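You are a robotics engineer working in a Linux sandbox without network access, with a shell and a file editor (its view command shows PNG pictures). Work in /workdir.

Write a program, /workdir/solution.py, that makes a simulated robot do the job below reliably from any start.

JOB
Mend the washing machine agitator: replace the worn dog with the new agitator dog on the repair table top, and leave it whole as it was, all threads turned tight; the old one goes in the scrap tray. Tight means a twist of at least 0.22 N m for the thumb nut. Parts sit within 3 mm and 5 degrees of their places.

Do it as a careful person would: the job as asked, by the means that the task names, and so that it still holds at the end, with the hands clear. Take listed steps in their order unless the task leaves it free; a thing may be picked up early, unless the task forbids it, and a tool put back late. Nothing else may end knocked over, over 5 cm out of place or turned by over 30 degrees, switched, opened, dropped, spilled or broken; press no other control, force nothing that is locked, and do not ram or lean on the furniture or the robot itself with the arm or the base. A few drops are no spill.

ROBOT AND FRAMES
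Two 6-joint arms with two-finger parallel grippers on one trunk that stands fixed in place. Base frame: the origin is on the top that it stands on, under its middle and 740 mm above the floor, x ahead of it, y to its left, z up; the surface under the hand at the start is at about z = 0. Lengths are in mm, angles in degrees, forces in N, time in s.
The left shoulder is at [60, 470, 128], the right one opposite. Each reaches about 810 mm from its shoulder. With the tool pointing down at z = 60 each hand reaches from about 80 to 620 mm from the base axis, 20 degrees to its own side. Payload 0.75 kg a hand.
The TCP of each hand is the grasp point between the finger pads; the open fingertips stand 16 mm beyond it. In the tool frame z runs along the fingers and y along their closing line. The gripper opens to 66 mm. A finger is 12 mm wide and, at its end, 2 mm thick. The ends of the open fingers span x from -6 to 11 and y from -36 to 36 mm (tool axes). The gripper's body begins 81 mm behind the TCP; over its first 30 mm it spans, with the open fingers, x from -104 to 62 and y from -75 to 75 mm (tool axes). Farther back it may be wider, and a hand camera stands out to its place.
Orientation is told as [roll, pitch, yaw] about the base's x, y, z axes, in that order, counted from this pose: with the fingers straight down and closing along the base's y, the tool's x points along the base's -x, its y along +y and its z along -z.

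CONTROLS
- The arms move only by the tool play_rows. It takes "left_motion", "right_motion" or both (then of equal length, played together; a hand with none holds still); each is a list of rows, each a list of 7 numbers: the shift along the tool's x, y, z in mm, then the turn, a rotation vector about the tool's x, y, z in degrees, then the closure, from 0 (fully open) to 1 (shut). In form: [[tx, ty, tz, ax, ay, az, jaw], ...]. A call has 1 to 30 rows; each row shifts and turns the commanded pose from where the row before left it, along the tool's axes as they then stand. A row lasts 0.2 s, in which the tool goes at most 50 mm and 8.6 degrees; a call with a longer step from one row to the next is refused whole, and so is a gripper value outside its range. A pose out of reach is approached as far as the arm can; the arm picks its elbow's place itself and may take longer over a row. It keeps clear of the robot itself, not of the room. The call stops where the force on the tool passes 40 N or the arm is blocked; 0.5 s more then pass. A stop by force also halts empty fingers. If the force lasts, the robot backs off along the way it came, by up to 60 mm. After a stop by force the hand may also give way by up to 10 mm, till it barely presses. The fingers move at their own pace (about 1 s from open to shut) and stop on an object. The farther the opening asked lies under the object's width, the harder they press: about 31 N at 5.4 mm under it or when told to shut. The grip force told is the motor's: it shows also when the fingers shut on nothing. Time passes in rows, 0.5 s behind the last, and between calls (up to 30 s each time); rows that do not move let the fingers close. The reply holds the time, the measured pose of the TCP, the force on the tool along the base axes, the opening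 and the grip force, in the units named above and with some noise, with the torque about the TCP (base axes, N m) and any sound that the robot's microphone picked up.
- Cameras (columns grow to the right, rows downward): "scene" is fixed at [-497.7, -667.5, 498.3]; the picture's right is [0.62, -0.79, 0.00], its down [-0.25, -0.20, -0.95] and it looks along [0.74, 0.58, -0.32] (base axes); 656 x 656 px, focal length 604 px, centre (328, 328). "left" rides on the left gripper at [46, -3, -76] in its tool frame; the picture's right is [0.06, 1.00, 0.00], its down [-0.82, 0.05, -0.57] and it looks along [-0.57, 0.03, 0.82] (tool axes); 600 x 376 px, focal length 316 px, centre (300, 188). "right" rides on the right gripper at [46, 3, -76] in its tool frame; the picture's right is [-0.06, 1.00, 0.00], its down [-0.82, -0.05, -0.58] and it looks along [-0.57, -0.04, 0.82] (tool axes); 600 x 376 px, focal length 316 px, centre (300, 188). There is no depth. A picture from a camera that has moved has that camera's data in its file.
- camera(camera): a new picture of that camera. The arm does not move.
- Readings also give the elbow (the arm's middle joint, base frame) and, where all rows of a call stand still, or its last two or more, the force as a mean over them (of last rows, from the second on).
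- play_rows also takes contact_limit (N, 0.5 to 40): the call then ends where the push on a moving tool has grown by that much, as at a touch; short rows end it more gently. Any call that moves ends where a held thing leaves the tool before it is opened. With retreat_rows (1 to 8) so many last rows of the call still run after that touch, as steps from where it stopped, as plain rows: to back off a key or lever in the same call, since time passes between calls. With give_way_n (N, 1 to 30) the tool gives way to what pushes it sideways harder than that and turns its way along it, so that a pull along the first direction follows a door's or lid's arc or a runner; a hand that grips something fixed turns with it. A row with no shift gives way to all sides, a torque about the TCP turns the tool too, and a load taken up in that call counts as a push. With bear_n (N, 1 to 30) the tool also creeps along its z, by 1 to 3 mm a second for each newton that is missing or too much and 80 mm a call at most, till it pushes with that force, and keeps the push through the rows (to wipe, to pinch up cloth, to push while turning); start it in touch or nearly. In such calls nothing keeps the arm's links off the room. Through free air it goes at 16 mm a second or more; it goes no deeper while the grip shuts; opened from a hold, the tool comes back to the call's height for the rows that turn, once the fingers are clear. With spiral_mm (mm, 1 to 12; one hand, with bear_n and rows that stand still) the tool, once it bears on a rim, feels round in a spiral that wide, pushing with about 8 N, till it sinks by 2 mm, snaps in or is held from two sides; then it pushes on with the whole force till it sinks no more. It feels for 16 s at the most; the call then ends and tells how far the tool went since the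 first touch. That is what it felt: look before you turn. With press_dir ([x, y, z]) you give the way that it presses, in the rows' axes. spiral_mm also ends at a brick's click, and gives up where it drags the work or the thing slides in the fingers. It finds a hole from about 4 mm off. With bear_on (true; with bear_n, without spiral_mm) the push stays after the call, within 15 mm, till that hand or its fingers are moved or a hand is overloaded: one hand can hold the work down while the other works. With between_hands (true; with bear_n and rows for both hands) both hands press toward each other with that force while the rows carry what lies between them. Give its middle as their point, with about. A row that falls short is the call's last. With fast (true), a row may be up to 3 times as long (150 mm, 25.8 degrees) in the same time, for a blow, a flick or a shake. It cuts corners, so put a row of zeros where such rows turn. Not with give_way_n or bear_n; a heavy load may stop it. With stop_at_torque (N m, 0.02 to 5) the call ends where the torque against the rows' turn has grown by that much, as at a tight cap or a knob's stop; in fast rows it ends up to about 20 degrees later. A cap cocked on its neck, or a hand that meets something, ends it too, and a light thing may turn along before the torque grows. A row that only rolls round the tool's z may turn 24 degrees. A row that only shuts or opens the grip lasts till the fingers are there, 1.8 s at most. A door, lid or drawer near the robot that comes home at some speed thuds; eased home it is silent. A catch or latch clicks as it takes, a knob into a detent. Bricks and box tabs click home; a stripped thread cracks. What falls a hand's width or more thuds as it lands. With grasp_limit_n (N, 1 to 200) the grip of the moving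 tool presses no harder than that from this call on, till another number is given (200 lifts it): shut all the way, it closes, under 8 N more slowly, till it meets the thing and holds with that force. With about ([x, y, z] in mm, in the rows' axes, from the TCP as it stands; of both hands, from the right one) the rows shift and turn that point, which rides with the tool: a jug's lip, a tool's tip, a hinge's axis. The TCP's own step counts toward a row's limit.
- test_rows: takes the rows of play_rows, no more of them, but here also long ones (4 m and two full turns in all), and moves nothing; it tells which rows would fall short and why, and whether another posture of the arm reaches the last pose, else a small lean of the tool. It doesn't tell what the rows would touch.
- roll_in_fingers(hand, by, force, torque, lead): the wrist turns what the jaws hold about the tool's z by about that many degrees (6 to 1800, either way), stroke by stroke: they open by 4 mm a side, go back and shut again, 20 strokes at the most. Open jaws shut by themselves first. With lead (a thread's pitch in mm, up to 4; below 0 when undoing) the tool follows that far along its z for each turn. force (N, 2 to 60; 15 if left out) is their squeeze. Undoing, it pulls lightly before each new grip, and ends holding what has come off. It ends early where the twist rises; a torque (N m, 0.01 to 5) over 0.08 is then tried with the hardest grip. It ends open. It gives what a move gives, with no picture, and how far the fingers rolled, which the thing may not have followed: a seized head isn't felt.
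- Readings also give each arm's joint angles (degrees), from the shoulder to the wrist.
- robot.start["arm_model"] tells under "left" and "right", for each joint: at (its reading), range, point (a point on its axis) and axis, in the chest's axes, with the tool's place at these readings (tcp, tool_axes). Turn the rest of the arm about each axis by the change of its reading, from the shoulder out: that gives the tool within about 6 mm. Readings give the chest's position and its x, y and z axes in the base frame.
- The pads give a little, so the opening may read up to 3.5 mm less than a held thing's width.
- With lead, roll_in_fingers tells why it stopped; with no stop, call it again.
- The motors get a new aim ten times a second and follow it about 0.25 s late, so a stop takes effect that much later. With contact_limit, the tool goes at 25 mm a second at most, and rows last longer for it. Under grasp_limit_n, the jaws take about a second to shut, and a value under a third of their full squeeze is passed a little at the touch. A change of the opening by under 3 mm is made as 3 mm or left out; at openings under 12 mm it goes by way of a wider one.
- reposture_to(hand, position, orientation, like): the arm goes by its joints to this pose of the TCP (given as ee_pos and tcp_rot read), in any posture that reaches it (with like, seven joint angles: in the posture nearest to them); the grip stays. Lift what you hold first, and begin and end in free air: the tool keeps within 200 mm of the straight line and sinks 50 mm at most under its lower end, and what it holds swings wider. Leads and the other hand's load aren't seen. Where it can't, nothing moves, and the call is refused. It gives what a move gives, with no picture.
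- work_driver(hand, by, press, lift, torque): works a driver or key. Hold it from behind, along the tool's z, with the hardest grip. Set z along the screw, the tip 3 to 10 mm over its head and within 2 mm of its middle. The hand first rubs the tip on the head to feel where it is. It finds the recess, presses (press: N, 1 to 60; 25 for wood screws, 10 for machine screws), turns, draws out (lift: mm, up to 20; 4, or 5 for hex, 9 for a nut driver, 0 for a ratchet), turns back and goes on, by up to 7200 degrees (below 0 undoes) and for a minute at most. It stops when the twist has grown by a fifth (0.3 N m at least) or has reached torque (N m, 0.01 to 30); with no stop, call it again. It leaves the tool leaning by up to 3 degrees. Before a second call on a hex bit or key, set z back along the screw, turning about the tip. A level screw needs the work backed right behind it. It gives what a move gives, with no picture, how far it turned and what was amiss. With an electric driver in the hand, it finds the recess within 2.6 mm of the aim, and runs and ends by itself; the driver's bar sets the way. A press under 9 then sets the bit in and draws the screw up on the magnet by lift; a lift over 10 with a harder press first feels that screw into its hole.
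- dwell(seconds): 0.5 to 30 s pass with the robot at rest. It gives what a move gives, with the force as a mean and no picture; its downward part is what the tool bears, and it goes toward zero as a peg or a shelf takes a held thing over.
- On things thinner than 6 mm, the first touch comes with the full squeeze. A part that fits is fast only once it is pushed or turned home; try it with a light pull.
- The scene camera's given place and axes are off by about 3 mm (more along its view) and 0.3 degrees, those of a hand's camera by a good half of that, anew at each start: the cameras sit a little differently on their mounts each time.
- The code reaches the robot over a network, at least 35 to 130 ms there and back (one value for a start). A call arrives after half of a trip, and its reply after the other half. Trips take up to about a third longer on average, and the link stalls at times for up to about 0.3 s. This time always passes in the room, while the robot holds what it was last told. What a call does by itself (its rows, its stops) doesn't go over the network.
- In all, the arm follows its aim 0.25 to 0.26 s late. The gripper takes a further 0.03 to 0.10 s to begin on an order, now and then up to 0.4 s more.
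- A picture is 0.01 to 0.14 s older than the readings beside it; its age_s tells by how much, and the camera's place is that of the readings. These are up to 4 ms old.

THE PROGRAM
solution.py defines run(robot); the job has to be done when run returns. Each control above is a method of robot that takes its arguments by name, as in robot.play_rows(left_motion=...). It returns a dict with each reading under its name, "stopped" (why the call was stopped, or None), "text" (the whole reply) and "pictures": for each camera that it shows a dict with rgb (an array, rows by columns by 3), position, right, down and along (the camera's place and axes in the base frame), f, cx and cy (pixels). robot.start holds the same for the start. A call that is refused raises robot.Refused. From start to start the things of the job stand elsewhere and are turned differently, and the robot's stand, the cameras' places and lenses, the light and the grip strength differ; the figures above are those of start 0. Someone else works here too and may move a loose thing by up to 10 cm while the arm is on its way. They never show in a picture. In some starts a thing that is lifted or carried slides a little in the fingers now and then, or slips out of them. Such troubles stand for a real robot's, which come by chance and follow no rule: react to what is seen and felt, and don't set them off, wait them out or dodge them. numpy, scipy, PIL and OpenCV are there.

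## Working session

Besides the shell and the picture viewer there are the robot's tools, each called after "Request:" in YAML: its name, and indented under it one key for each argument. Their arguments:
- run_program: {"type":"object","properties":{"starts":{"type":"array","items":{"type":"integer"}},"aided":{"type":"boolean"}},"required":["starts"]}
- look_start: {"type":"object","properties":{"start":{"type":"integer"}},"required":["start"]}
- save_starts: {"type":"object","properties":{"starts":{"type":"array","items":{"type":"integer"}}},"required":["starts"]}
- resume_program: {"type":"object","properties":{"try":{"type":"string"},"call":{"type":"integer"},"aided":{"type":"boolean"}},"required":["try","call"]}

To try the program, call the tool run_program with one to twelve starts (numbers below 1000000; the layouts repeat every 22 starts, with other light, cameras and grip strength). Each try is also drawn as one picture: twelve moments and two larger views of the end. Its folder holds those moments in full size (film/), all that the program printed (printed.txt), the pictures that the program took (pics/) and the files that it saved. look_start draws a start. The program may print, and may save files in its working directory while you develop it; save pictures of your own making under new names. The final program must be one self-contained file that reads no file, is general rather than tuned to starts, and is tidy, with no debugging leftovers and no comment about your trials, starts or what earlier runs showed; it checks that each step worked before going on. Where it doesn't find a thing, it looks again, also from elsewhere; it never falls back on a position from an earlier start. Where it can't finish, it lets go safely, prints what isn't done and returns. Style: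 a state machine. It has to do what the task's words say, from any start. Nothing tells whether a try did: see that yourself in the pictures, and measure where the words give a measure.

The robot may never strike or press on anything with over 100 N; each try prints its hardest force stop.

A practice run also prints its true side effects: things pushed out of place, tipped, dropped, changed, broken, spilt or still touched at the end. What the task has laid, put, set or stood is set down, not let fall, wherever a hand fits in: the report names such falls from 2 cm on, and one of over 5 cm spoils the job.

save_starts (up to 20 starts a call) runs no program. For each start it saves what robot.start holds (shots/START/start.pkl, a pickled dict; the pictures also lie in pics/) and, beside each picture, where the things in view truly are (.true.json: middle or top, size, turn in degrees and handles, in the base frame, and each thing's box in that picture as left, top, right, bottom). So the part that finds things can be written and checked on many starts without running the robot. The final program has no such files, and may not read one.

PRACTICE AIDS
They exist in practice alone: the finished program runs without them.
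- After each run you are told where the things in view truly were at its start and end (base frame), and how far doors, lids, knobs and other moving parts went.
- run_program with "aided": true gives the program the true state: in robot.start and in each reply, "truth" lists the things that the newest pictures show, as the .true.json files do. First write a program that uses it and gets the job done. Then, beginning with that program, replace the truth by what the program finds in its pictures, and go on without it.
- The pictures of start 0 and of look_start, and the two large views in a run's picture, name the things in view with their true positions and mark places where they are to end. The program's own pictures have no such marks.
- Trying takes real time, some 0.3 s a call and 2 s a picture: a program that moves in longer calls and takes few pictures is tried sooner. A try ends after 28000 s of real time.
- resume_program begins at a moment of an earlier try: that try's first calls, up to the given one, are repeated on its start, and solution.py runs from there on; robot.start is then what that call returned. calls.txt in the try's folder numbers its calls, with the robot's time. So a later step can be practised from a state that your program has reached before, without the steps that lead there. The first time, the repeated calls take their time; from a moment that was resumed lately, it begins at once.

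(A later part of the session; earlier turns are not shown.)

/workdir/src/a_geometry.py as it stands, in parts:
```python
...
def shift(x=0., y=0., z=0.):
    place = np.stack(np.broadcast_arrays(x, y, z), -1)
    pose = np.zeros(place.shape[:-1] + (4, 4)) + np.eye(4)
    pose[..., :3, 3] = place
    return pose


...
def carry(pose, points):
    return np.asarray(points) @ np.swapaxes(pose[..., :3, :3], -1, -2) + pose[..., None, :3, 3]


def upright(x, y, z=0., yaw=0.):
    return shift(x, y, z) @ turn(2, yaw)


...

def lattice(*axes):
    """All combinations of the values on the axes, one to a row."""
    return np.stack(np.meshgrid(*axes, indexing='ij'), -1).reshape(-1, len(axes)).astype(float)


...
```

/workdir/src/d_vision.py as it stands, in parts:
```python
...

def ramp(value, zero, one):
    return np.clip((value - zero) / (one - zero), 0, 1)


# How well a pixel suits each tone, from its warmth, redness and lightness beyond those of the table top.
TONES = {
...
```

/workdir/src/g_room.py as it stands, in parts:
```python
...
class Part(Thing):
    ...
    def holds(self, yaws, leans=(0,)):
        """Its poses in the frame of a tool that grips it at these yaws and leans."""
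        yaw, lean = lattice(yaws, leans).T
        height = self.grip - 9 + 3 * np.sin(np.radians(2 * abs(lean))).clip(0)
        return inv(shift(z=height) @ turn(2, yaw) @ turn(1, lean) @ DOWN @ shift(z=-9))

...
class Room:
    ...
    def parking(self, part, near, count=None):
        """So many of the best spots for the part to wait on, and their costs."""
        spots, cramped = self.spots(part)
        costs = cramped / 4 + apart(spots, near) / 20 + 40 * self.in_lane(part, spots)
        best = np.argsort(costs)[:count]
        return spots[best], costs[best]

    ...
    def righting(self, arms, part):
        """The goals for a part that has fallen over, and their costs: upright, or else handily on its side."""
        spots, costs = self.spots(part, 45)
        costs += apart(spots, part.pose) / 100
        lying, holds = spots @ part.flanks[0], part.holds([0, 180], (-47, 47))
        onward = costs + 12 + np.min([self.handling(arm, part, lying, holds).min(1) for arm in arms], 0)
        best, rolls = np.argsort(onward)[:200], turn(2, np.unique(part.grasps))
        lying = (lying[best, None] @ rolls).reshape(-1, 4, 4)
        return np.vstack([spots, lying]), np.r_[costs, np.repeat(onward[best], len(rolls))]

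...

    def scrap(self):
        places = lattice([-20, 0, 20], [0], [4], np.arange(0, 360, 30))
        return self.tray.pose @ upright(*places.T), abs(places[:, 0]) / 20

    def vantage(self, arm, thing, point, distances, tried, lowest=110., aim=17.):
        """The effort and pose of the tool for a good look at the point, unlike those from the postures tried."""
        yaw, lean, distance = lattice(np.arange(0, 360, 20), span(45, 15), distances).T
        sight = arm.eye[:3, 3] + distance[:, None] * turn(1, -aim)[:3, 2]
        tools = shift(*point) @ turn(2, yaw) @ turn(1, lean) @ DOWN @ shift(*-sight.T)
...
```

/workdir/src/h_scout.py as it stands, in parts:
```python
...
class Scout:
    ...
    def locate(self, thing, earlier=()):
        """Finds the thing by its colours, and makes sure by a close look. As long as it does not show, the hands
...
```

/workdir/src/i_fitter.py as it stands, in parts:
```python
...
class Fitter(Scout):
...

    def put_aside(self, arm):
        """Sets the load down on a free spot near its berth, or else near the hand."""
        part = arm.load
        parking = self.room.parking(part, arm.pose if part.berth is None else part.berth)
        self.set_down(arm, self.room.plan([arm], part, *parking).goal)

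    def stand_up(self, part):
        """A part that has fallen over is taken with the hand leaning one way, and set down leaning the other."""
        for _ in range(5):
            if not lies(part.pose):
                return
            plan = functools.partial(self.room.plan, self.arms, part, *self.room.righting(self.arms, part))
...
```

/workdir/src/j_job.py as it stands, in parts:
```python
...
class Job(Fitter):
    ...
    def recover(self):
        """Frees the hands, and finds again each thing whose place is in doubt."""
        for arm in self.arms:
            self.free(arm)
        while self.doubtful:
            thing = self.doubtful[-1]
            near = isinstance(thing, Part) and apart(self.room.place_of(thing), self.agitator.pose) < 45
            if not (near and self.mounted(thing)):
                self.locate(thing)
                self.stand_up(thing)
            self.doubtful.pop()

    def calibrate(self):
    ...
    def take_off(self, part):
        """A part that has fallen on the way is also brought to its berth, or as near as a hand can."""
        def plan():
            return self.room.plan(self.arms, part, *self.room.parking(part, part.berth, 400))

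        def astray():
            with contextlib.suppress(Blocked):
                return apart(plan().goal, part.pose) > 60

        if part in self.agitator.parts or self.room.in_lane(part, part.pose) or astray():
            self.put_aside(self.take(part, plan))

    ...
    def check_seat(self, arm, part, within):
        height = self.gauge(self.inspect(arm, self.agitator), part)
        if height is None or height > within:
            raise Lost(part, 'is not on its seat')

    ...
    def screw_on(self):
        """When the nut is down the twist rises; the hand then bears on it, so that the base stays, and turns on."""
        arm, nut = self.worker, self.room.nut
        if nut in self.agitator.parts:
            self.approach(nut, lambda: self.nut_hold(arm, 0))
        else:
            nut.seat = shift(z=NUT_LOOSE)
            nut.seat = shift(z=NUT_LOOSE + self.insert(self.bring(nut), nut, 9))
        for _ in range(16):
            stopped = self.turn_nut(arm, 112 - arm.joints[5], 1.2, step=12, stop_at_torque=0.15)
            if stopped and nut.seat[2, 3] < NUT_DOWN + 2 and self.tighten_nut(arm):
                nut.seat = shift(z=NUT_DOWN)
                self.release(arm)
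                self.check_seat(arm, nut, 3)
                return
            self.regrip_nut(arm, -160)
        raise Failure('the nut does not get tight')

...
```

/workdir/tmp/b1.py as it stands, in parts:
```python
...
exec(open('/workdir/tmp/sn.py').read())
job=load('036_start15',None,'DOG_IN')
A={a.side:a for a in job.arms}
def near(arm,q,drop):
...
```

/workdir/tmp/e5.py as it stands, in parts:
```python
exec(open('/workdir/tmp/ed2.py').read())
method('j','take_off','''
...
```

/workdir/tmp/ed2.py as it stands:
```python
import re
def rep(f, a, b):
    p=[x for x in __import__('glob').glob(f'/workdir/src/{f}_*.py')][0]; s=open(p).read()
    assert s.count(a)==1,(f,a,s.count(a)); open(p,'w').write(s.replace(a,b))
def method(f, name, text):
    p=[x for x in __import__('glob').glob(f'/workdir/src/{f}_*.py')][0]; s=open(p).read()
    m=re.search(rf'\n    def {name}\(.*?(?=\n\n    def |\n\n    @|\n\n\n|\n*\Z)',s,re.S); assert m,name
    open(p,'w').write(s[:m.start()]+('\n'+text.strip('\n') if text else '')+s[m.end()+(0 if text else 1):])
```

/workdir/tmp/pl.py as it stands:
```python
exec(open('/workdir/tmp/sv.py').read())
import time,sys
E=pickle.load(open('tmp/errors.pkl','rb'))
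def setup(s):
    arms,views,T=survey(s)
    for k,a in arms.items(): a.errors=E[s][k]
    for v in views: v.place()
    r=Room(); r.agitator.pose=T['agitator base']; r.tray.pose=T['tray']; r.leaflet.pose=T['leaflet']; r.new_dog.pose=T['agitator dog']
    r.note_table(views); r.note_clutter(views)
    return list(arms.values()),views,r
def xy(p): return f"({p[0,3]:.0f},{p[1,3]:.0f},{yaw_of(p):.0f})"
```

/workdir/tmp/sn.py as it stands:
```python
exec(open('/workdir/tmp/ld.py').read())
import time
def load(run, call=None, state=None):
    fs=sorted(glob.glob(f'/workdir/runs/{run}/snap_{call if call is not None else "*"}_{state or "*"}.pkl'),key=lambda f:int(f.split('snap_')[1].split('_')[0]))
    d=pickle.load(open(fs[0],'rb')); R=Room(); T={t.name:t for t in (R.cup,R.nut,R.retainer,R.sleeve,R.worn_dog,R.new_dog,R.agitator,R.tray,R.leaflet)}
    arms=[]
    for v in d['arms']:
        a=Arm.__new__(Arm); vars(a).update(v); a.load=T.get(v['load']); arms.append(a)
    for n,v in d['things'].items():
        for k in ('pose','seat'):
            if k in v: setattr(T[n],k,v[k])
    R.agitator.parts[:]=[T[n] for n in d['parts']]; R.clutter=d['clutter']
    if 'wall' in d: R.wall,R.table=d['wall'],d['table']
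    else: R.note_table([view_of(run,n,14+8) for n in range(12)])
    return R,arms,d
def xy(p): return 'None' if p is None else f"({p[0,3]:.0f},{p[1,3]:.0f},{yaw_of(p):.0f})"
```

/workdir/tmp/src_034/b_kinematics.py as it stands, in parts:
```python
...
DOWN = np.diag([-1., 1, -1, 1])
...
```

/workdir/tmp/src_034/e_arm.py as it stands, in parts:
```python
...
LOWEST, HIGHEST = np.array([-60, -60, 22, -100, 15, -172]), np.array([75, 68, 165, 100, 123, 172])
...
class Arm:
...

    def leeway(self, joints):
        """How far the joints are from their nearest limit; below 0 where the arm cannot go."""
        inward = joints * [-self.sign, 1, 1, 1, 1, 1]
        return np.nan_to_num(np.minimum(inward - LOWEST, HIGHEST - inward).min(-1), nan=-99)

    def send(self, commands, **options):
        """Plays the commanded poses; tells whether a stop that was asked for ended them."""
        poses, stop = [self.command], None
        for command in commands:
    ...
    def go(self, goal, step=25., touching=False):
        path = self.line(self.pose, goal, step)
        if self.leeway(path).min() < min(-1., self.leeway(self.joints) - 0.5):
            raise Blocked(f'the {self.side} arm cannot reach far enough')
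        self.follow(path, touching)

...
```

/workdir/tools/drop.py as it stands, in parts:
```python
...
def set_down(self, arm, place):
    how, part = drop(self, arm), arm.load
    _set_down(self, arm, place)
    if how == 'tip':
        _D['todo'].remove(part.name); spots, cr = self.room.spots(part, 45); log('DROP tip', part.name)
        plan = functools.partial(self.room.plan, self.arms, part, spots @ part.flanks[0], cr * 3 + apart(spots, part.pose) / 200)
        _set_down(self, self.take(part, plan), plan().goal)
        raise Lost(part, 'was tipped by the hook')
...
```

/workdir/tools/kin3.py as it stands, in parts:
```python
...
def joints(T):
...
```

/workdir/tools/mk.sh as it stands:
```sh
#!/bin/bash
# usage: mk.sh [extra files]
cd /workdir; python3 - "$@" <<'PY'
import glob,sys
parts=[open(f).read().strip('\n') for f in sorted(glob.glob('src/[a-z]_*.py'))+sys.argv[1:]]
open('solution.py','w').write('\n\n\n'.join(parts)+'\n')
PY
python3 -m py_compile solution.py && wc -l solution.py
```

```bash
cd /workdir; sed -i "s/^job=load/R,arms,_=load/; s/for a in job.arms/for a in arms/" tmp/b1.py; python3 tmp/b1.py
```

```text
(np.float64(93.0), np.int64(10), array([ -43.,   -9.,  157.,   53.,   61., -139.]), np.float64(172.0), np.float64(181.0))
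(np.float64(104.0), np.int64(8), array([ 51.,  -3., 150., -46.,  68., 143.]), np.float64(208.0), np.float64(179.0))
(np.float64(93.0), np.int64(8), array([ 41.,  -8., 157., -55.,  62., 141.]), np.float64(172.0), np.float64(177.0))
(np.float64(99.0), np.int64(10), array([ -32.,  -12.,  157.,   50.,   51., -131.]), np.float64(168.0), np.float64(187.0))
(np.float64(97.0), np.int64(10), array([ 66.,  -6., 150., -38.,  66., -32.]), np.float64(205.0), np.float64(192.0))
(np.float64(100.0), np.int64(10), array([ 64.,  -4., 149., -37.,  68., -32.]), np.float64(213.0), np.float64(186.0))
(np.float64(76.0), np.int64(12), array([  57.,  -18.,  154.,   -7.,   42., -150.]), np.float64(173.0), np.float64(218.0), '033_start18')
(np.float64(88.0), np.int64(8), array([ -3., -22., 154.,   2.,  46.,  89.]), np.float64(166.0), np.float64(227.0), '034_start2/')
(np.float64(88.0), np.int64(8), array([ -1., -24., 155.,   1.,  49., 119.]), np.float64(159.0), np.float64(228.0), '036_start15')
(np.float64(88.0), np.int64(12), array([ -30.,  -18.,  152.,   -7.,   43., -146.]), np.float64(181.0), np.float64(224.0), '034_start3/')
(np.float64(88.0), np.int64(10), array([-51., -22., 154.,   0.,  48., -72.]), np.float64(166.0), np.float64(227.0), '033_start0/')
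(np.float64(91.0), np.int64(8), array([ -3., -19., 154.,   2.,  45.,  89.]), np.float64(171.0), np.float64(221.0), '033_start2/')
(np.float64(95.0), np.int64(12), array([ 20., -16., 150.,   1.,  46., 151.]), np.float64(191.0), np.float64(226.0), '036_start15')
(np.float64(95.0), np.int64(12), array([ 20., -16., 150.,   1.,  46., 151.]), np.float64(191.0), np.float64(226.0), '033_start15')
(np.float64(96.0), np.int64(12), array([  72.,  -19.,  153.,    5.,   44., -145.]), np.float64(176.0), np.float64(222.0), '033_start43')
(np.float64(97.0), np.int64(10), array([   2.,  -21.,  154.,    5.,   49., -131.]), np.float64(168.0), np.float64(224.0), '036_start4/')
(np.float64(99.0), np.int64(11), array([ -2., -23., 154.,  -2.,  48.,  35.]), np.float64(164.0), np.float64(230.0), '033_start14')
(np.float64(101.0), np.int64(11), array([-45., -17., 153.,   1.,  46., -17.]), np.float64(178.0), np.float64(219.0), '036_start15')
(np.float64(104.0), np.int64(11), array([ 38., -19., 151.,  -0.,  48.,   5.]), np.float64(182.0), np.float64(231.0), '034_start9/')
(np.float64(104.0), np.int64(11), array([-47., -17., 153.,   1.,  45., -19.]), np.float64(178.0), np.float64(219.0), '036_start15')

(np.float64(88.0), np.int64(8), array([ -1., -24., 155.,   1.,  49., 119.]), np.float64(159.0), np.float64(228.0), '036_start15')
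(np.float64(88.0), np.int64(8), array([ -3., -22., 154.,   2.,  46.,  89.]), np.float64(166.0), np.float64(227.0), '034_start2/')
(np.float64(99.0), np.int64(11), array([ -2., -23., 154.,  -2.,  48.,  35.]), np.float64(164.0), np.float64(230.0), '033_start14')
(np.float64(97.0), np.int64(10), array([   2.,  -21.,  154.,    5.,   49., -131.]), np.float64(168.0), np.float64(224.0), '036_start4/')
(np.float64(76.0), np.int64(12), array([  57.,  -18.,  154.,   -7.,   42., -150.]), np.float64(173.0), np.float64(218.0), '033_start18')
(np.float64(91.0), np.int64(8), array([ -3., -19., 154.,   2.,  45.,  89.]), np.float64(171.0), np.float64(221.0), '033_start2/')
(np.float64(88.0), np.int64(10), array([-51., -22., 154.,   0.,  48., -72.]), np.float64(166.0), np.float64(227.0), '033_start0/')
(np.float64(104.0), np.int64(11), array([-47., -17., 153.,   1.,  45., -19.]), np.float64(178.0), np.float64(219.0), '036_start15')
(np.float64(101.0), np.int64(11), array([-45., -17., 153.,   1.,  46., -17.]), np.float64(178.0), np.float64(219.0), '036_start15')
(np.float64(96.0), np.int64(12), array([  72.,  -19.,  153.,    5.,   44., -145.]), np.float64(176.0), np.float64(222.0), '033_start43')
(np.float64(105.0), np.int64(12), array([  71.,  -17.,  153.,    5.,   45., -138.]), np.float64(178.0), np.float64(219.0), '033_start43')
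(np.float64(105.0), np.int64(11), array([ 21., -19., 152.,  -6.,  45.,   4.]), np.float64(179.0), np.float64(227.0), '035_start13')
(np.float64(111.0), np.int64(11), array([ 44., -18., 152.,  -0.,  43.,  14.]), np.float64(181.0), np.float64(224.0), '035_start16')
(np.float64(110.0), np.int64(11), array([-46., -19., 152.,   2.,  44.,  16.]), np.float64(179.0), np.float64(227.0), '034_start2/')
```

```bash
cd /workdir; cp -r src tmp/src_036; cat > tmp/e.py <<'EOF'
exec(open('/workdir/tmp/ed2.py').read())
method('e','leeway','''
    def leeway(self, joints):
        """How far the joints are from their nearest limit; below 0 where the arm cannot go. The elbow folds less far
        when the forearm is rolled."""
        inward = joints * [-self.sign, 1, 1, 1, 1, 1]
        inward[..., 2] += ramp(abs(joints[..., 3]), 8, 36) * 19 * (joints[..., 2] > 90)
        return np.nan_to_num(np.minimum(inward - LOWEST, HIGHEST - inward).min(-1), nan=-99)
''')
rep('d','''def ramp(value, zero, one):
    return np.clip((value - zero) / (one - zero), 0, 1)


''','')
rep('a','''def lattice(*axes):''','''def ramp(value, zero, one):
    return np.clip((value - zero) / (one - zero), 0, 1)


def lattice(*axes):''')
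method('g','scrap','''
    def scrap(self):
        """The goals for the worn dog in the tray, and their costs; it may lie there as it has fallen."""
        places = lattice([-20, 0, 20], [0], [4], np.arange(0, 360, 30))
        goals, costs = self.tray.pose @ upright(*places.T), abs(places[:, 0]) / 20
        flanks = self.worn_dog.flanks
        return np.vstack([goals, *(goals @ flank for flank in flanks)]), np.r_[costs, np.tile(costs + 4, len(flanks))]
''')
rep('j','''                self.locate(thing)
                self.stand_up(thing)
''','''                self.locate(thing)
                if thing is not self.room.worn_dog:
                    self.stand_up(thing)
''')
method('i','put_aside','''
    def put_aside(self, arm):
        """Sets the load down on a free spot near its berth, or else near the hand; upright, if the hold allows."""
        part, hanging = arm.load, DOWN @ shift(*-arm.hold[:3, 3]) @ arm.hold
        spots, costs = self.room.parking(part, arm.pose if part.berth is None else part.berth)
        try:
            move = self.room.plan([arm], part, spots, costs)
        except Blocked:
            move = self.room.plan([arm], part, spots @ shift(z=4 - carry(hanging, part.hull)[:, 2].min()) @ hanging, costs)
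        self.set_down(arm, move.goal)
''')
rep('g','''lying, holds = spots @ part.flanks[0], part.holds([0, 180], (-47, 47))''','''lying, holds = shift(z=4) @ spots @ part.flanks[0], part.holds([0, 180], (-47, 47))''')
rep('j','self.check_seat(arm, nut, 3)','self.check_seat(arm, nut, 5)')
EOF
python3 tmp/e.py; awk 'length>120{print FILENAME": "FNR}' src/*.py; cat tmp/t5.py | head -40
```

```text
src/i_fitter.py: 94
exec(open('/workdir/tmp/pl.py').read())
import resource
for s in map(int,sys.argv[1:]):
    arms,views,r=setup(s); t=time.time()
    try:
        a,p=r.workplace(arms); b={q.name:q.berth for q in r.agitator.parts if q.berth is not None}
        m=r.plan(arms,r.cup,*r.parking(r.cup,b['cup'],400)); h=r.hauling(arms,r.nut,p)
        print(s,a.side,xy(r.agitator.pose),'->',xy(p),{k[:3]:xy(v) for k,v in b.items()},'cup by',m.arm.side,xy(m.goal),round(m.effort,1),round(180-tilt_of(inv(m.hold))),'haul',h.arm.side,round(h.effort,1),round(180-tilt_of(inv(h.hold))),f'{time.time()-t:.0f}s',resource.getrusage(0).ru_maxrss//1024,flush=True)
    except Failure as e: print(s,'FAIL',e,flush=True)
```

```bash
cd /workdir; cat > tmp/e.py <<'EOF'
exec(open('/workdir/tmp/ed2.py').read())
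method('i','put_aside','''
    def put_aside(self, arm):
        """Sets the load down on a free spot near its berth, or else near the hand; upright, if the hold allows."""
        part, hanging = arm.load, DOWN @ arm.hold
        spots, costs = self.room.parking(part, arm.pose if part.berth is None else part.berth)
        try:
            move = self.room.plan([arm], part, spots, costs)
        except Blocked:
            spots = shift(z=4 - carry(hanging, part.hull)[:, 2].min()) @ spots @ hanging
            move = self.room.plan([arm], part, spots, costs)
        self.set_down(arm, move.goal)
''')
EOF
python3 tmp/e.py; tools/mk.sh tools/hooks.py; (python3 tmp/t5.py 0 1 2 3 4 5 6 7 8 9 10 > tmp/o1.txt 2>&1 &  python3 tmp/t5.py 11 12 13 14 15 16 17 18 19 20 21 > tmp/o2.txt 2>&1; wait); cat tmp/o1.txt tmp/o2.txt | cut -c1-200
```

```text
1946 solution.py
0 right (199,-99,-104) -> (259,-179,-104) {'sle': '(290,-425,-120)', 'ret': '(265,-600,180)', 'nut': '(390,-600,180)', 'cup': '(190,-350,-120)'} cup by right (190,-350,-120) 1.7 0 haul right 0.8 10 14
1 left (142,231,-90) -> (202,221,-90) {'sle': '(440,250,-60)', 'ret': '(440,425,-60)', 'nut': '(390,550,-0)', 'cup': '(515,575,60)'} cup by left (515,575,60) 1.7 15 haul left 0.7 10 9s 423
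2 right (86,-255,-90) -> (216,-195,-90) {'sle': '(465,-225,-60)', 'ret': '(215,-600,180)', 'nut': '(190,-350,120)', 'cup': '(340,-50,180)'} cup by right (340,-50,180) 2.6 15 haul right 1.3 20 6s 423
3 left (103,222,-113) -> (203,212,-113) {'sle': '(440,250,-60)', 'ret': '(390,425,-60)', 'nut': '(240,400,-0)', 'cup': '(415,550,-120)'} cup by left (415,550,-120) 2.6 15 haul left 1.3 20 8s 423
4 right (131,-230,-128) -> (181,-250,-128) {'sle': '(465,-200,180)', 'ret': '(215,-600,120)', 'nut': '(340,-100,-120)', 'cup': '(265,0,-120)'} cup by right (265,0,-120) 1.8 15 haul right 0.9 10 9s 423
5 right (107,-213,-58) -> (207,-203,-58) {'sle': '(440,-250,-60)', 'ret': '(215,-600,180)', 'nut': '(290,-350,180)', 'cup': '(365,-100,60)'} cup by right (365,-100,180) 2.3 15 haul right 1.3 20 7s 423
6 left (249,17,-87) -> (229,107,-87) {'sle': '(290,450,-0)', 'ret': '(465,400,-60)', 'nut': '(215,300,-60)', 'cup': '(390,600,60)'} cup by left (390,600,60) 1.6 15 haul left 0.4 0 10s 423
7 left (203,244,-55) -> (203,244,-55) {'sle': '(440,300,-0)', 'ret': '(440,500,-0)', 'nut': '(365,600,-0)', 'cup': '(515,600,60)'} cup by left (515,600,60) 0.6 0 haul left 0.0 0 22s 483
8 left (166,186,-106) -> (186,246,-106) {'sle': '(290,600,-0)', 'ret': '(515,325,-120)', 'nut': '(490,500,-60)', 'cup': '(440,600,-0)'} cup by left (440,600,-0) 1.1 0 haul left 0.7 10 9s 483
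9 right (197,-115,-95) -> (207,-185,-95) {'sle': '(240,-600,180)', 'ret': '(465,-75,-120)', 'nut': '(265,-425,-120)', 'cup': '(365,-50,-120)'} cup by right (365,-50,-120) 1.7 0 haul right 0.8 10 10s 4
10 left (204,224,-54) -> (204,224,-54) {'sle': '(415,350,-0)', 'ret': '(465,525,-0)', 'nut': '(240,400,-60)', 'cup': '(390,600,-0)'} cup by left (390,600,-0) 0.9 0 haul left 0.0 0 14s 507
11 left (77,231,-143) -> (207,191,-143) {'sle': '(440,250,-120)', 'ret': '(415,425,-120)', 'nut': '(315,350,180)', 'cup': '(390,575,180)'} cup by left (390,575,-120) 3.2 30 haul left 1.6 30 7s 294
12 left (195,7,-106) -> (235,97,-106) {'sle': '(490,275,-120)', 'ret': '(290,475,-60)', 'nut': '(165,300,-120)', 'cup': '(440,425,-0)'} cup by left (440,425,-0) 2.5 15 haul left 1.4 20 12s 444
13 right (131,-220,-118) -> (171,-260,-118) {'sle': '(215,-600,120)', 'ret': '(415,-75,-120)', 'nut': '(290,-125,180)', 'cup': '(390,75,180)'} cup by right (390,75,180) 3.3 30 haul right 1.1 10 2s 444
14 left (91,212,-125) -> (201,212,-125) {'sle': '(415,325,-120)', 'ret': '(415,500,-60)', 'nut': '(315,600,-60)', 'cup': '(390,150,60)'} cup by left (390,150,-60) 3.2 30 haul left 1.6 30 8s 444
15 right (216,-103,-117) -> (256,-103,-117) {'sle': '(490,-175,-60)', 'ret': '(190,-300,-120)', 'nut': '(190,-600,120)', 'cup': '(415,-25,-120)'} cup by right (415,-25,-120) 1.0 0 haul right 0.5 0 10s
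16 left (150,235,-68) -> (220,255,-68) {'sle': '(465,250,-60)', 'ret': '(440,425,-60)', 'nut': '(440,575,-0)', 'cup': '(365,125,-0)'} cup by left (365,125,-0) 1.0 0 haul left 0.6 10 10s 444
17 left (83,201,-91) -> (223,241,-91) {'sle': '(465,250,-60)', 'ret': '(390,425,-60)', 'nut': '(365,550,-0)', 'cup': '(490,550,60)'} cup by left (490,550,60) 3.3 30 haul left 1.7 30 8s 444
18 right (211,-142,-57) -> (251,-142,-57) {'sle': '(290,-375,-120)', 'ret': '(265,-550,-120)', 'nut': '(140,-300,-0)', 'cup': '(440,-100,-120)'} cup by right (440,-100,-60) 0.4 0 haul right 0.3 0 16s 
19 right (194,-45,-94) -> (234,-155,-94) {'sle': '(240,-600,180)', 'ret': '(265,-425,-120)', 'nut': '(315,-325,-120)', 'cup': '(390,-25,180)'} cup by right (390,-25,180) 2.4 15 haul right 1.3 20 11s 4
20 left (152,211,-109) -> (172,261,-109) {'sle': '(415,350,-60)', 'ret': '(465,525,-60)', 'nut': '(340,600,-0)', 'cup': '(515,425,120)'} cup by left (515,425,-120) 1.6 0 haul left 0.7 10 6s 457
21 right (36,-238,-86) -> (206,-138,-86) {'sle': '(240,-600,180)', 'ret': '(240,-425,-120)', 'nut': '(140,-300,-120)', 'cup': '(365,0,180)'} cup by right (365,0,180) 4.3 30 haul right 2.6 40 3s 457
```

Request:
run_program:
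  starts: [100,101,102,103,104,105,106,107,108,109,110,111]
  aided: true

```text
start 100: the program ran to its end; ended at 1068 s after 755 calls; force stops 0; side effects: none; picture: runs/037_start100/film.png
truly, at the start (base frame, mm): agitator base middle [195.0, 7.0, 105.0], turned -106.0 degrees; thrust ring middle [195.0, 7.0, 57.0], turned -106.0 degrees; agitator dog middle [235.0, -280.0, 11.0], turned 149.0 degrees; auger sleeve middle [195.0, 7.0, 108.0], turned -106.0 degrees; retainer plate middle [195.0, 7.0, 166.0], turned -106.0 degrees; softener cup middle [195.0, 7.0, 198.0], turned -106.0 degrees; scrap top [313.0, 289.0, 4.0], turned -83.0 degrees; leaflet middle [448.0, -371.0, 133.0], turned -91.0 degrees; scrap tray middle [313.0, 289.0, 11.0], turned -83.0 degrees
truly, at the end (base frame, mm): agitator base middle [194.0, 6.0, 105.0], turned -106.0 degrees; thrust ring middle [194.0, 6.0, 57.0], turned -107.0 degrees; auger sleeve middle [194.0, 6.0, 108.0], turned -107.0 degrees; retainer plate middle [194.0, 6.0, 166.0], turned -107.0 degrees; softener cup middle [194.0, 6.0, 198.0], turned -105.0 degrees; worn dog middle [314.0, 291.0, 15.0], turned 128.0 degrees; scrap top [314.0, 289.0, 4.0], turned -83.0 degrees; leaflet middle [448.0, -371.0, 133.0], turned -91.0 degrees; scrap tray middle [314.0, 289.0, 11.0], turned -83.0 degrees
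The agitator is mended.

start 101: the program ran to its end; ended at 1026 s after 727 calls; force stops 0; side effects: none; picture: runs/037_start101/film.png
truly, at the start (base frame, mm): agitator base middle [131.0, -220.0, 105.0], turned -118.0 degrees; thrust ring middle [131.0, -220.0, 57.0], turned -118.0 degrees; agitator dog middle [240.0, -414.0, 11.0], turned -165.0 degrees; auger sleeve middle [131.0, -220.0, 108.0], turned -118.0 degrees; retainer plate middle [131.0, -220.0, 166.0], turned -118.0 degrees; softener cup middle [131.0, -220.0, 198.0], turned -118.0 degrees; scrap top [251.0, 28.0, 4.0], turned -64.0 degrees; leaflet middle [412.0, -406.0, 133.0], turned -85.0 degrees; washer parts box middle [530.0, 320.0, 40.0], turned -78.0 degrees
truly, at the end (base frame, mm): agitator base middle [131.0, -221.0, 105.0], turned -120.0 degrees; thrust ring middle [131.0, -220.0, 57.0], turned -121.0 degrees; agitator dog middle [107.0, -206.0, 123.0], turned 149.0 degrees; auger sleeve middle [131.0, -220.0, 108.0], turned -121.0 degrees; retainer plate middle [131.0, -221.0, 165.0], turned -121.0 degrees; softener cup middle [131.0, -221.0, 198.0], turned -118.0 degrees; worn dog middle [251.0, 30.0, 15.0], turned -124.0 degrees; scrap top [251.0, 28.0, 4.0], turned -64.0 degrees; leaflet middle [412.0, -406.0, 133.0], turned -85.0 degrees; washer parts box middle [530.0, 320.0, 40.0], turned -78.0 degrees
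While trying to put on the sleeve: the sleeve is not where it was.
The agitator is mended.

start 102: the program ran to its end; ended at 1087 s after 767 calls; force stops 0; side effects: none; picture: runs/037_start102/film.png
truly, at the start (base frame, mm): agitator base middle [91.0, 212.0, 105.0], turned -125.0 degrees; thrust ring middle [91.0, 212.0, 57.0], turned -125.0 degrees; agitator dog middle [161.0, -62.0, 11.0], turned -134.0 degrees; auger sleeve middle [91.0, 212.0, 108.0], turned -125.0 degrees; retainer plate middle [91.0, 212.0, 166.0], turned -125.0 degrees; softener cup middle [91.0, 212.0, 198.0], turned -125.0 degrees; scrap top [229.0, 458.0, 4.0], turned -96.0 degrees; scrap tray middle [229.0, 458.0, 11.0], turned -96.0 degrees; leaflet middle [362.0, -219.0, 133.0], turned -104.0 degrees
truly, at the end (base frame, mm): agitator base middle [89.0, 212.0, 105.0], turned -127.0 degrees; thrust ring middle [89.0, 213.0, 57.0], turned -127.0 degrees; auger sleeve middle [90.0, 212.0, 108.0], turned -128.0 degrees; retainer plate middle [89.0, 212.0, 165.0], turned -128.0 degrees; softener cup middle [89.0, 212.0, 198.0], turned -125.0 degrees; worn dog middle [227.0, 459.0, 15.0], turned 144.0 degrees; scrap top [229.0, 458.0, 4.0], turned -96.0 degrees; scrap tray middle [229.0, 458.0, 11.0], turned -96.0 degrees; leaflet middle [362.0, -219.0, 133.0], turned -104.0 degrees
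While trying to set in the new dog: the new dog is not where it was.
The agitator is mended.

start 103: the program ran to its end; ended at 973 s after 673 calls; force stops 0; side effects: none; picture: runs/037_start103/film.png
truly, at the start (base frame, mm): agitator base middle [216.0, -103.0, 105.0], turned -117.0 degrees; thrust ring middle [216.0, -103.0, 57.0], turned -117.0 degrees; agitator dog middle [240.0, -401.0, 11.0], turned 45.0 degrees; auger sleeve middle [216.0, -103.0, 108.0], turned -117.0 degrees; retainer plate middle [216.0, -103.0, 166.0], turned -117.0 degrees; softener cup middle [216.0, -103.0, 198.0], turned -117.0 degrees; scrap top [166.0, 227.0, 4.0], turned -113.0 degrees; leaflet middle [390.0, -487.0, 133.0], turned -95.0 degrees; washer parts box middle [530.0, 420.0, 40.0], turned -78.0 degrees; scrap tray middle [166.0, 227.0, 11.0], turned -113.0 degrees
truly, at the end (base frame, mm): agitator base middle [255.0, -102.0, 105.0], turned -117.0 degrees; thrust ring middle [255.0, -102.0, 58.0], turned -116.0 degrees; auger sleeve middle [255.0, -103.0, 108.0], turned -116.0 degrees; retainer plate middle [255.0, -102.0, 166.0], turned -116.0 degrees; softener cup middle [216.0, -527.0, 37.0], turned -172.0 degrees; worn dog middle [166.0, 225.0, 15.0], turned -113.0 degrees; scrap top [166.0, 227.0, 4.0], turned -113.0 degrees; leaflet middle [390.0, -487.0, 133.0], turned -95.0 degrees; scrap tray middle [166.0, 227.0, 11.0], turned -113.0 degrees
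While trying to put the worn dog in the scrap tray: the worn dog is not where it was.
While trying to screw the nut tight: the right arm was stopped: out of reach.
While trying to screw the nut tight: the right arm was stopped: out of reach.
While trying to screw the nut tight: the right arm was stopped: out of reach.
While trying to screw the nut tight: the right arm was stopped: out of reach.
While trying to screw the nut tight: the right arm was stopped: out of reach.
While trying to screw the nut tight: the right arm was stopped: out of reach.
Not done: screw the nut tight; press on the cup; slide the agitator back.

start 104: the program ran to its end; ended at 1086 s after 799 calls; force stops 0; side effects: none; picture: runs/037_start104/film.png
truly, at the start (base frame, mm): agitator base middle [150.0, 235.0, 105.0], turned -68.0 degrees; thrust ring middle [150.0, 235.0, 57.0], turned -68.0 degrees; agitator dog middle [176.0, -31.0, 11.0], turned 168.0 degrees; auger sleeve middle [150.0, 235.0, 108.0], turned -68.0 degrees; retainer plate middle [150.0, 235.0, 166.0], turned -68.0 degrees; softener cup middle [150.0, 235.0, 198.0], turned -68.0 degrees; scrap top [288.0, 500.0, 4.0], turned -128.0 degrees; scrap tray middle [288.0, 500.0, 11.0], turned -128.0 degrees; leaflet middle [392.0, -224.0, 133.0], turned -75.0 degrees
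truly, at the end (base frame, mm): agitator base middle [150.0, 235.0, 105.0], turned -68.0 degrees; thrust ring middle [150.0, 235.0, 57.0], turned -69.0 degrees; auger sleeve middle [150.0, 234.0, 108.0], turned -76.0 degrees; retainer plate middle [150.0, 235.0, 165.0], turned -69.0 degrees; softener cup middle [150.0, 235.0, 198.0], turned -65.0 degrees; worn dog middle [288.0, 498.0, 15.0], turned -158.0 degrees; scrap top [288.0, 500.0, 4.0], turned -128.0 degrees; scrap tray middle [288.0, 500.0, 11.0], turned -128.0 degrees; leaflet middle [392.0, -224.0, 133.0], turned -75.0 degrees
While trying to press on the cup: the cup is not where it was.
The agitator is mended.

start 105: the program ran to its end; ended at 345 s after 233 calls; force stops 0; side effects: none; picture: runs/037_start105/film.png
truly, at the start (base frame, mm): agitator base middle [83.0, 201.0, 105.0], turned -91.0 degrees; thrust ring middle [83.0, 201.0, 57.0], turned -91.0 degrees; agitator dog middle [178.0, -128.0, 11.0], turned 33.0 degrees; auger sleeve middle [83.0, 201.0, 108.0], turned -91.0 degrees; retainer plate middle [83.0, 201.0, 166.0], turned -91.0 degrees; softener cup middle [83.0, 201.0, 198.0], turned -91.0 degrees; scrap top [226.0, 537.0, 4.0], turned -78.0 degrees; scrap tray middle [226.0, 537.0, 11.0], turned -78.0 degrees; leaflet middle [416.0, -114.0, 133.0], turned -75.0 degrees
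truly, at the end (base frame, mm): agitator base middle [94.0, 211.0, 105.0], turned -93.0 degrees; thrust ring middle [94.0, 211.0, 57.0], turned -93.0 degrees; agitator dog middle [178.0, -128.0, 11.0], turned 33.0 degrees; auger sleeve middle [94.0, 211.0, 108.0], turned -93.0 degrees; retainer plate middle [94.0, 211.0, 166.0], turned -93.0 degrees; softener cup middle [94.0, 211.0, 198.0], turned -93.0 degrees; scrap top [226.0, 537.0, 4.0], turned -78.0 degrees; scrap tray middle [226.0, 537.0, 11.0], turned -78.0 degrees
While trying to take off the cup: the cup is stuck.
While trying to take off the cup: the cup is stuck.
While trying to take off the cup: the cup is stuck.
While trying to take off the cup: the cup is stuck.
While trying to take off the cup: the cup is stuck.
While trying to take off the cup: the cup is stuck.
Not done: take off the cup; slide the agitator to where a hand can work on it; unscrew the nut; take off the retainer; take off the sleeve; put the worn dog in the scrap tray; set in the new dog; put on the sleeve; put on the retainer; screw the nut tight; press on the cup; slide the agitator back.

start 106: the program ran to its end; ended at 1074 s after 774 calls; force stops 0; side effects: none; picture: runs/037_start106/film.png
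truly, at the start (base frame, mm): agitator base middle [211.0, -142.0, 105.0], turned -57.0 degrees; thrust ring middle [211.0, -142.0, 57.0], turned -57.0 degrees; agitator dog middle [19.0, -205.0, 11.0], turned 105.0 degrees; auger sleeve middle [211.0, -142.0, 108.0], turned -57.0 degrees; retainer plate middle [211.0, -142.0, 166.0], turned -57.0 degrees; softener cup middle [211.0, -142.0, 198.0], turned -57.0 degrees; scrap top [299.0, 141.0, 4.0], turned -84.0 degrees; leaflet middle [525.0, -411.0, 133.0], turned -87.0 degrees; washer parts box middle [530.0, 420.0, 40.0], turned -78.0 degrees
truly, at the end (base frame, mm): agitator base middle [209.0, -144.0, 105.0], turned -58.0 degrees; thrust ring middle [210.0, -143.0, 57.0], turned -58.0 degrees; auger sleeve middle [210.0, -144.0, 108.0], turned -53.0 degrees; retainer plate middle [209.0, -144.0, 166.0], turned 22.0 degrees; softener cup middle [209.0, -144.0, 198.0], turned -57.0 degrees; worn dog middle [304.0, 122.0, 15.0], turned -86.0 degrees; scrap top [299.0, 141.0, 4.0], turned -84.0 degrees; leaflet middle [525.0, -411.0, 133.0], turned -87.0 degrees
While trying to slide the agitator to where a hand can work on it: the nut was missed by the fingers.
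The agitator is mended.

start 107: the program ran to its end; ended at 1102 s after 749 calls; force stops 0; side effects: none; picture: runs/037_start107/film.png
truly, at the start (base frame, mm): agitator base middle [194.0, -45.0, 105.0], turned -94.0 degrees; thrust ring middle [194.0, -45.0, 57.0], turned -94.0 degrees; agitator dog middle [209.0, -341.0, 11.0], turned 10.0 degrees; auger sleeve middle [194.0, -45.0, 108.0], turned -94.0 degrees; retainer plate middle [194.0, -45.0, 166.0], turned -94.0 degrees; softener cup middle [194.0, -45.0, 198.0], turned -94.0 degrees; scrap top [154.0, 279.0, 4.0], turned -119.0 degrees; leaflet middle [482.0, -334.0, 133.0], turned -102.0 degrees; washer parts box middle [530.0, 420.0, 40.0], turned -78.0 degrees; scrap tray middle [154.0, 279.0, 11.0], turned -119.0 degrees
truly, at the end (base frame, mm): agitator base middle [195.0, -45.0, 105.0], turned -95.0 degrees; thrust ring middle [196.0, -45.0, 57.0], turned -96.0 degrees; auger sleeve middle [194.0, -45.0, 108.0], turned -99.0 degrees; retainer plate middle [195.0, -45.0, 166.0], turned -99.0 degrees; softener cup middle [195.0, -45.0, 198.0], turned -95.0 degrees; worn dog middle [155.0, 277.0, 15.0], turned -58.0 degrees; scrap top [154.0, 279.0, 4.0], turned -119.0 degrees; leaflet middle [482.0, -334.0, 133.0], turned -102.0 degrees; scrap tray middle [154.0, 279.0, 11.0], turned -119.0 degrees; washer parts box middle [530.0, 420.0, 40.0], turned -78.0 degrees
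The agitator is mended.

start 108: the program ran to its end; ended at 1018 s after 705 calls; force stops 0; side effects: none; picture: runs/037_start108/film.png
truly, at the start (base frame, mm): agitator base middle [152.0, 211.0, 105.0], turned -109.0 degrees; thrust ring middle [152.0, 211.0, 57.0], turned -109.0 degrees; agitator dog middle [279.0, -5.0, 11.0], turned -3.0 degrees; auger sleeve middle [152.0, 211.0, 108.0], turned -109.0 degrees; retainer plate middle [152.0, 211.0, 166.0], turned -109.0 degrees; softener cup middle [152.0, 211.0, 198.0], turned -109.0 degrees; scrap top [264.0, 472.0, 4.0], turned -110.0 degrees; scrap tray middle [264.0, 472.0, 11.0], turned -110.0 degrees
truly, at the end (base frame, mm): agitator base middle [151.0, 211.0, 105.0], turned -109.0 degrees; thrust ring middle [151.0, 211.0, 57.0], turned -109.0 degrees; auger sleeve middle [151.0, 210.0, 108.0], turned -108.0 degrees; retainer plate middle [151.0, 211.0, 165.0], turned -109.0 degrees; softener cup middle [151.0, 211.0, 198.0], turned -109.0 degrees; worn dog middle [260.0, 472.0, 15.0], turned -169.0 degrees; scrap top [264.0, 472.0, 4.0], turned -110.0 degrees; scrap tray middle [264.0, 472.0, 11.0], turned -110.0 degrees
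The agitator is mended.

start 109: the program ran to its end; ended at 1065 s after 754 calls; force stops 0; side effects: none; picture: runs/037_start109/film.png
truly, at the start (base frame, mm): agitator base middle [36.0, -238.0, 105.0], turned -86.0 degrees; thrust ring middle [36.0, -238.0, 57.0], turned -86.0 degrees; agitator dog middle [224.0, -323.0, 11.0], turned -166.0 degrees; auger sleeve middle [36.0, -238.0, 108.0], turned -86.0 degrees; retainer plate middle [36.0, -238.0, 166.0], turned -86.0 degrees; softener cup middle [36.0, -238.0, 198.0], turned -86.0 degrees; scrap top [230.0, 105.0, 4.0], turned -101.0 degrees; leaflet middle [435.0, -354.0, 133.0], turned -88.0 degrees; washer parts box middle [480.0, 370.0, 40.0], turned -78.0 degrees
truly, at the end (base frame, mm): agitator base middle [36.0, -239.0, 105.0], turned -91.0 degrees; thrust ring middle [36.0, -239.0, 57.0], turned -91.0 degrees; agitator dog middle [7.0, -238.0, 123.0], turned 180.0 degrees; auger sleeve middle [35.0, -239.0, 108.0], turned -92.0 degrees; retainer plate middle [36.0, -239.0, 166.0], turned -93.0 degrees; softener cup middle [36.0, -239.0, 198.0], turned -87.0 degrees; worn dog middle [228.0, 104.0, 15.0], turned -100.0 degrees; scrap top [230.0, 105.0, 4.0], turned -101.0 degrees; leaflet middle [435.0, -354.0, 133.0], turned -88.0 degrees; washer parts box middle [480.0, 370.0, 40.0], turned -78.0 degrees
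While trying to put the worn dog in the scrap tray: there is no clear way for the right arm.
The agitator is mended.

start 110: the program ran to its end; ended at 1166 s after 812 calls; force stops 0; side effects: none; picture: runs/037_start110/film.png
truly, at the start (base frame, mm): agitator base middle [199.0, -99.0, 105.0], turned -104.0 degrees; thrust ring middle [199.0, -99.0, 57.0], turned -104.0 degrees; agitator dog middle [39.0, -170.0, 11.0], turned 13.0 degrees; auger sleeve middle [199.0, -99.0, 108.0], turned -104.0 degrees; retainer plate middle [199.0, -99.0, 166.0], turned -104.0 degrees; softener cup middle [199.0, -99.0, 198.0], turned -104.0 degrees; scrap top [191.0, 164.0, 4.0], turned -56.0 degrees; leaflet middle [507.0, -301.0, 133.0], turned -91.0 degrees; washer parts box middle [530.0, 420.0, 40.0], turned -78.0 degrees
truly, at the end (base frame, mm): agitator base middle [198.0, -98.0, 105.0], turned -103.0 degrees; thrust ring middle [197.0, -98.0, 57.0], turned -104.0 degrees; auger sleeve middle [198.0, -98.0, 108.0], turned -105.0 degrees; retainer plate middle [198.0, -98.0, 166.0], turned -106.0 degrees; softener cup middle [198.0, -98.0, 198.0], turned -105.0 degrees; worn dog middle [190.0, 161.0, 15.0], turned -85.0 degrees; scrap top [191.0, 164.0, 4.0], turned -56.0 degrees; leaflet middle [507.0, -301.0, 133.0], turned -91.0 degrees; washer parts box middle [530.0, 420.0, 40.0], turned -78.0 degrees
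While trying to set in the new dog: the new dog is not where it was.
The agitator is mended.

start 111: the program ran to its end; ended at 1010 s after 732 calls; force stops 0; side effects: none; picture: runs/037_start111/film.png
truly, at the start (base frame, mm): agitator base middle [142.0, 231.0, 105.0], turned -90.0 degrees; thrust ring middle [142.0, 231.0, 57.0], turned -90.0 degrees; agitator dog middle [52.0, -67.0, 11.0], turned -149.0 degrees; auger sleeve middle [142.0, 231.0, 108.0], turned -90.0 degrees; retainer plate middle [142.0, 231.0, 166.0], turned -90.0 degrees; softener cup middle [142.0, 231.0, 198.0], turned -90.0 degrees; scrap tray middle [253.0, 484.0, 11.0], turned -64.0 degrees; leaflet middle [411.0, -129.0, 133.0], turned -75.0 degrees
truly, at the end (base frame, mm): agitator base middle [139.0, 230.0, 105.0], turned -94.0 degrees; thrust ring middle [140.0, 230.0, 58.0], turned -94.0 degrees; auger sleeve middle [139.0, 230.0, 108.0], turned -94.0 degrees; retainer plate middle [138.0, 230.0, 166.0], turned -93.0 degrees; softener cup middle [139.0, 230.0, 198.0], turned -89.0 degrees; scrap tray middle [253.0, 484.0, 11.0], turned -64.0 degrees
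The agitator is mended.
```

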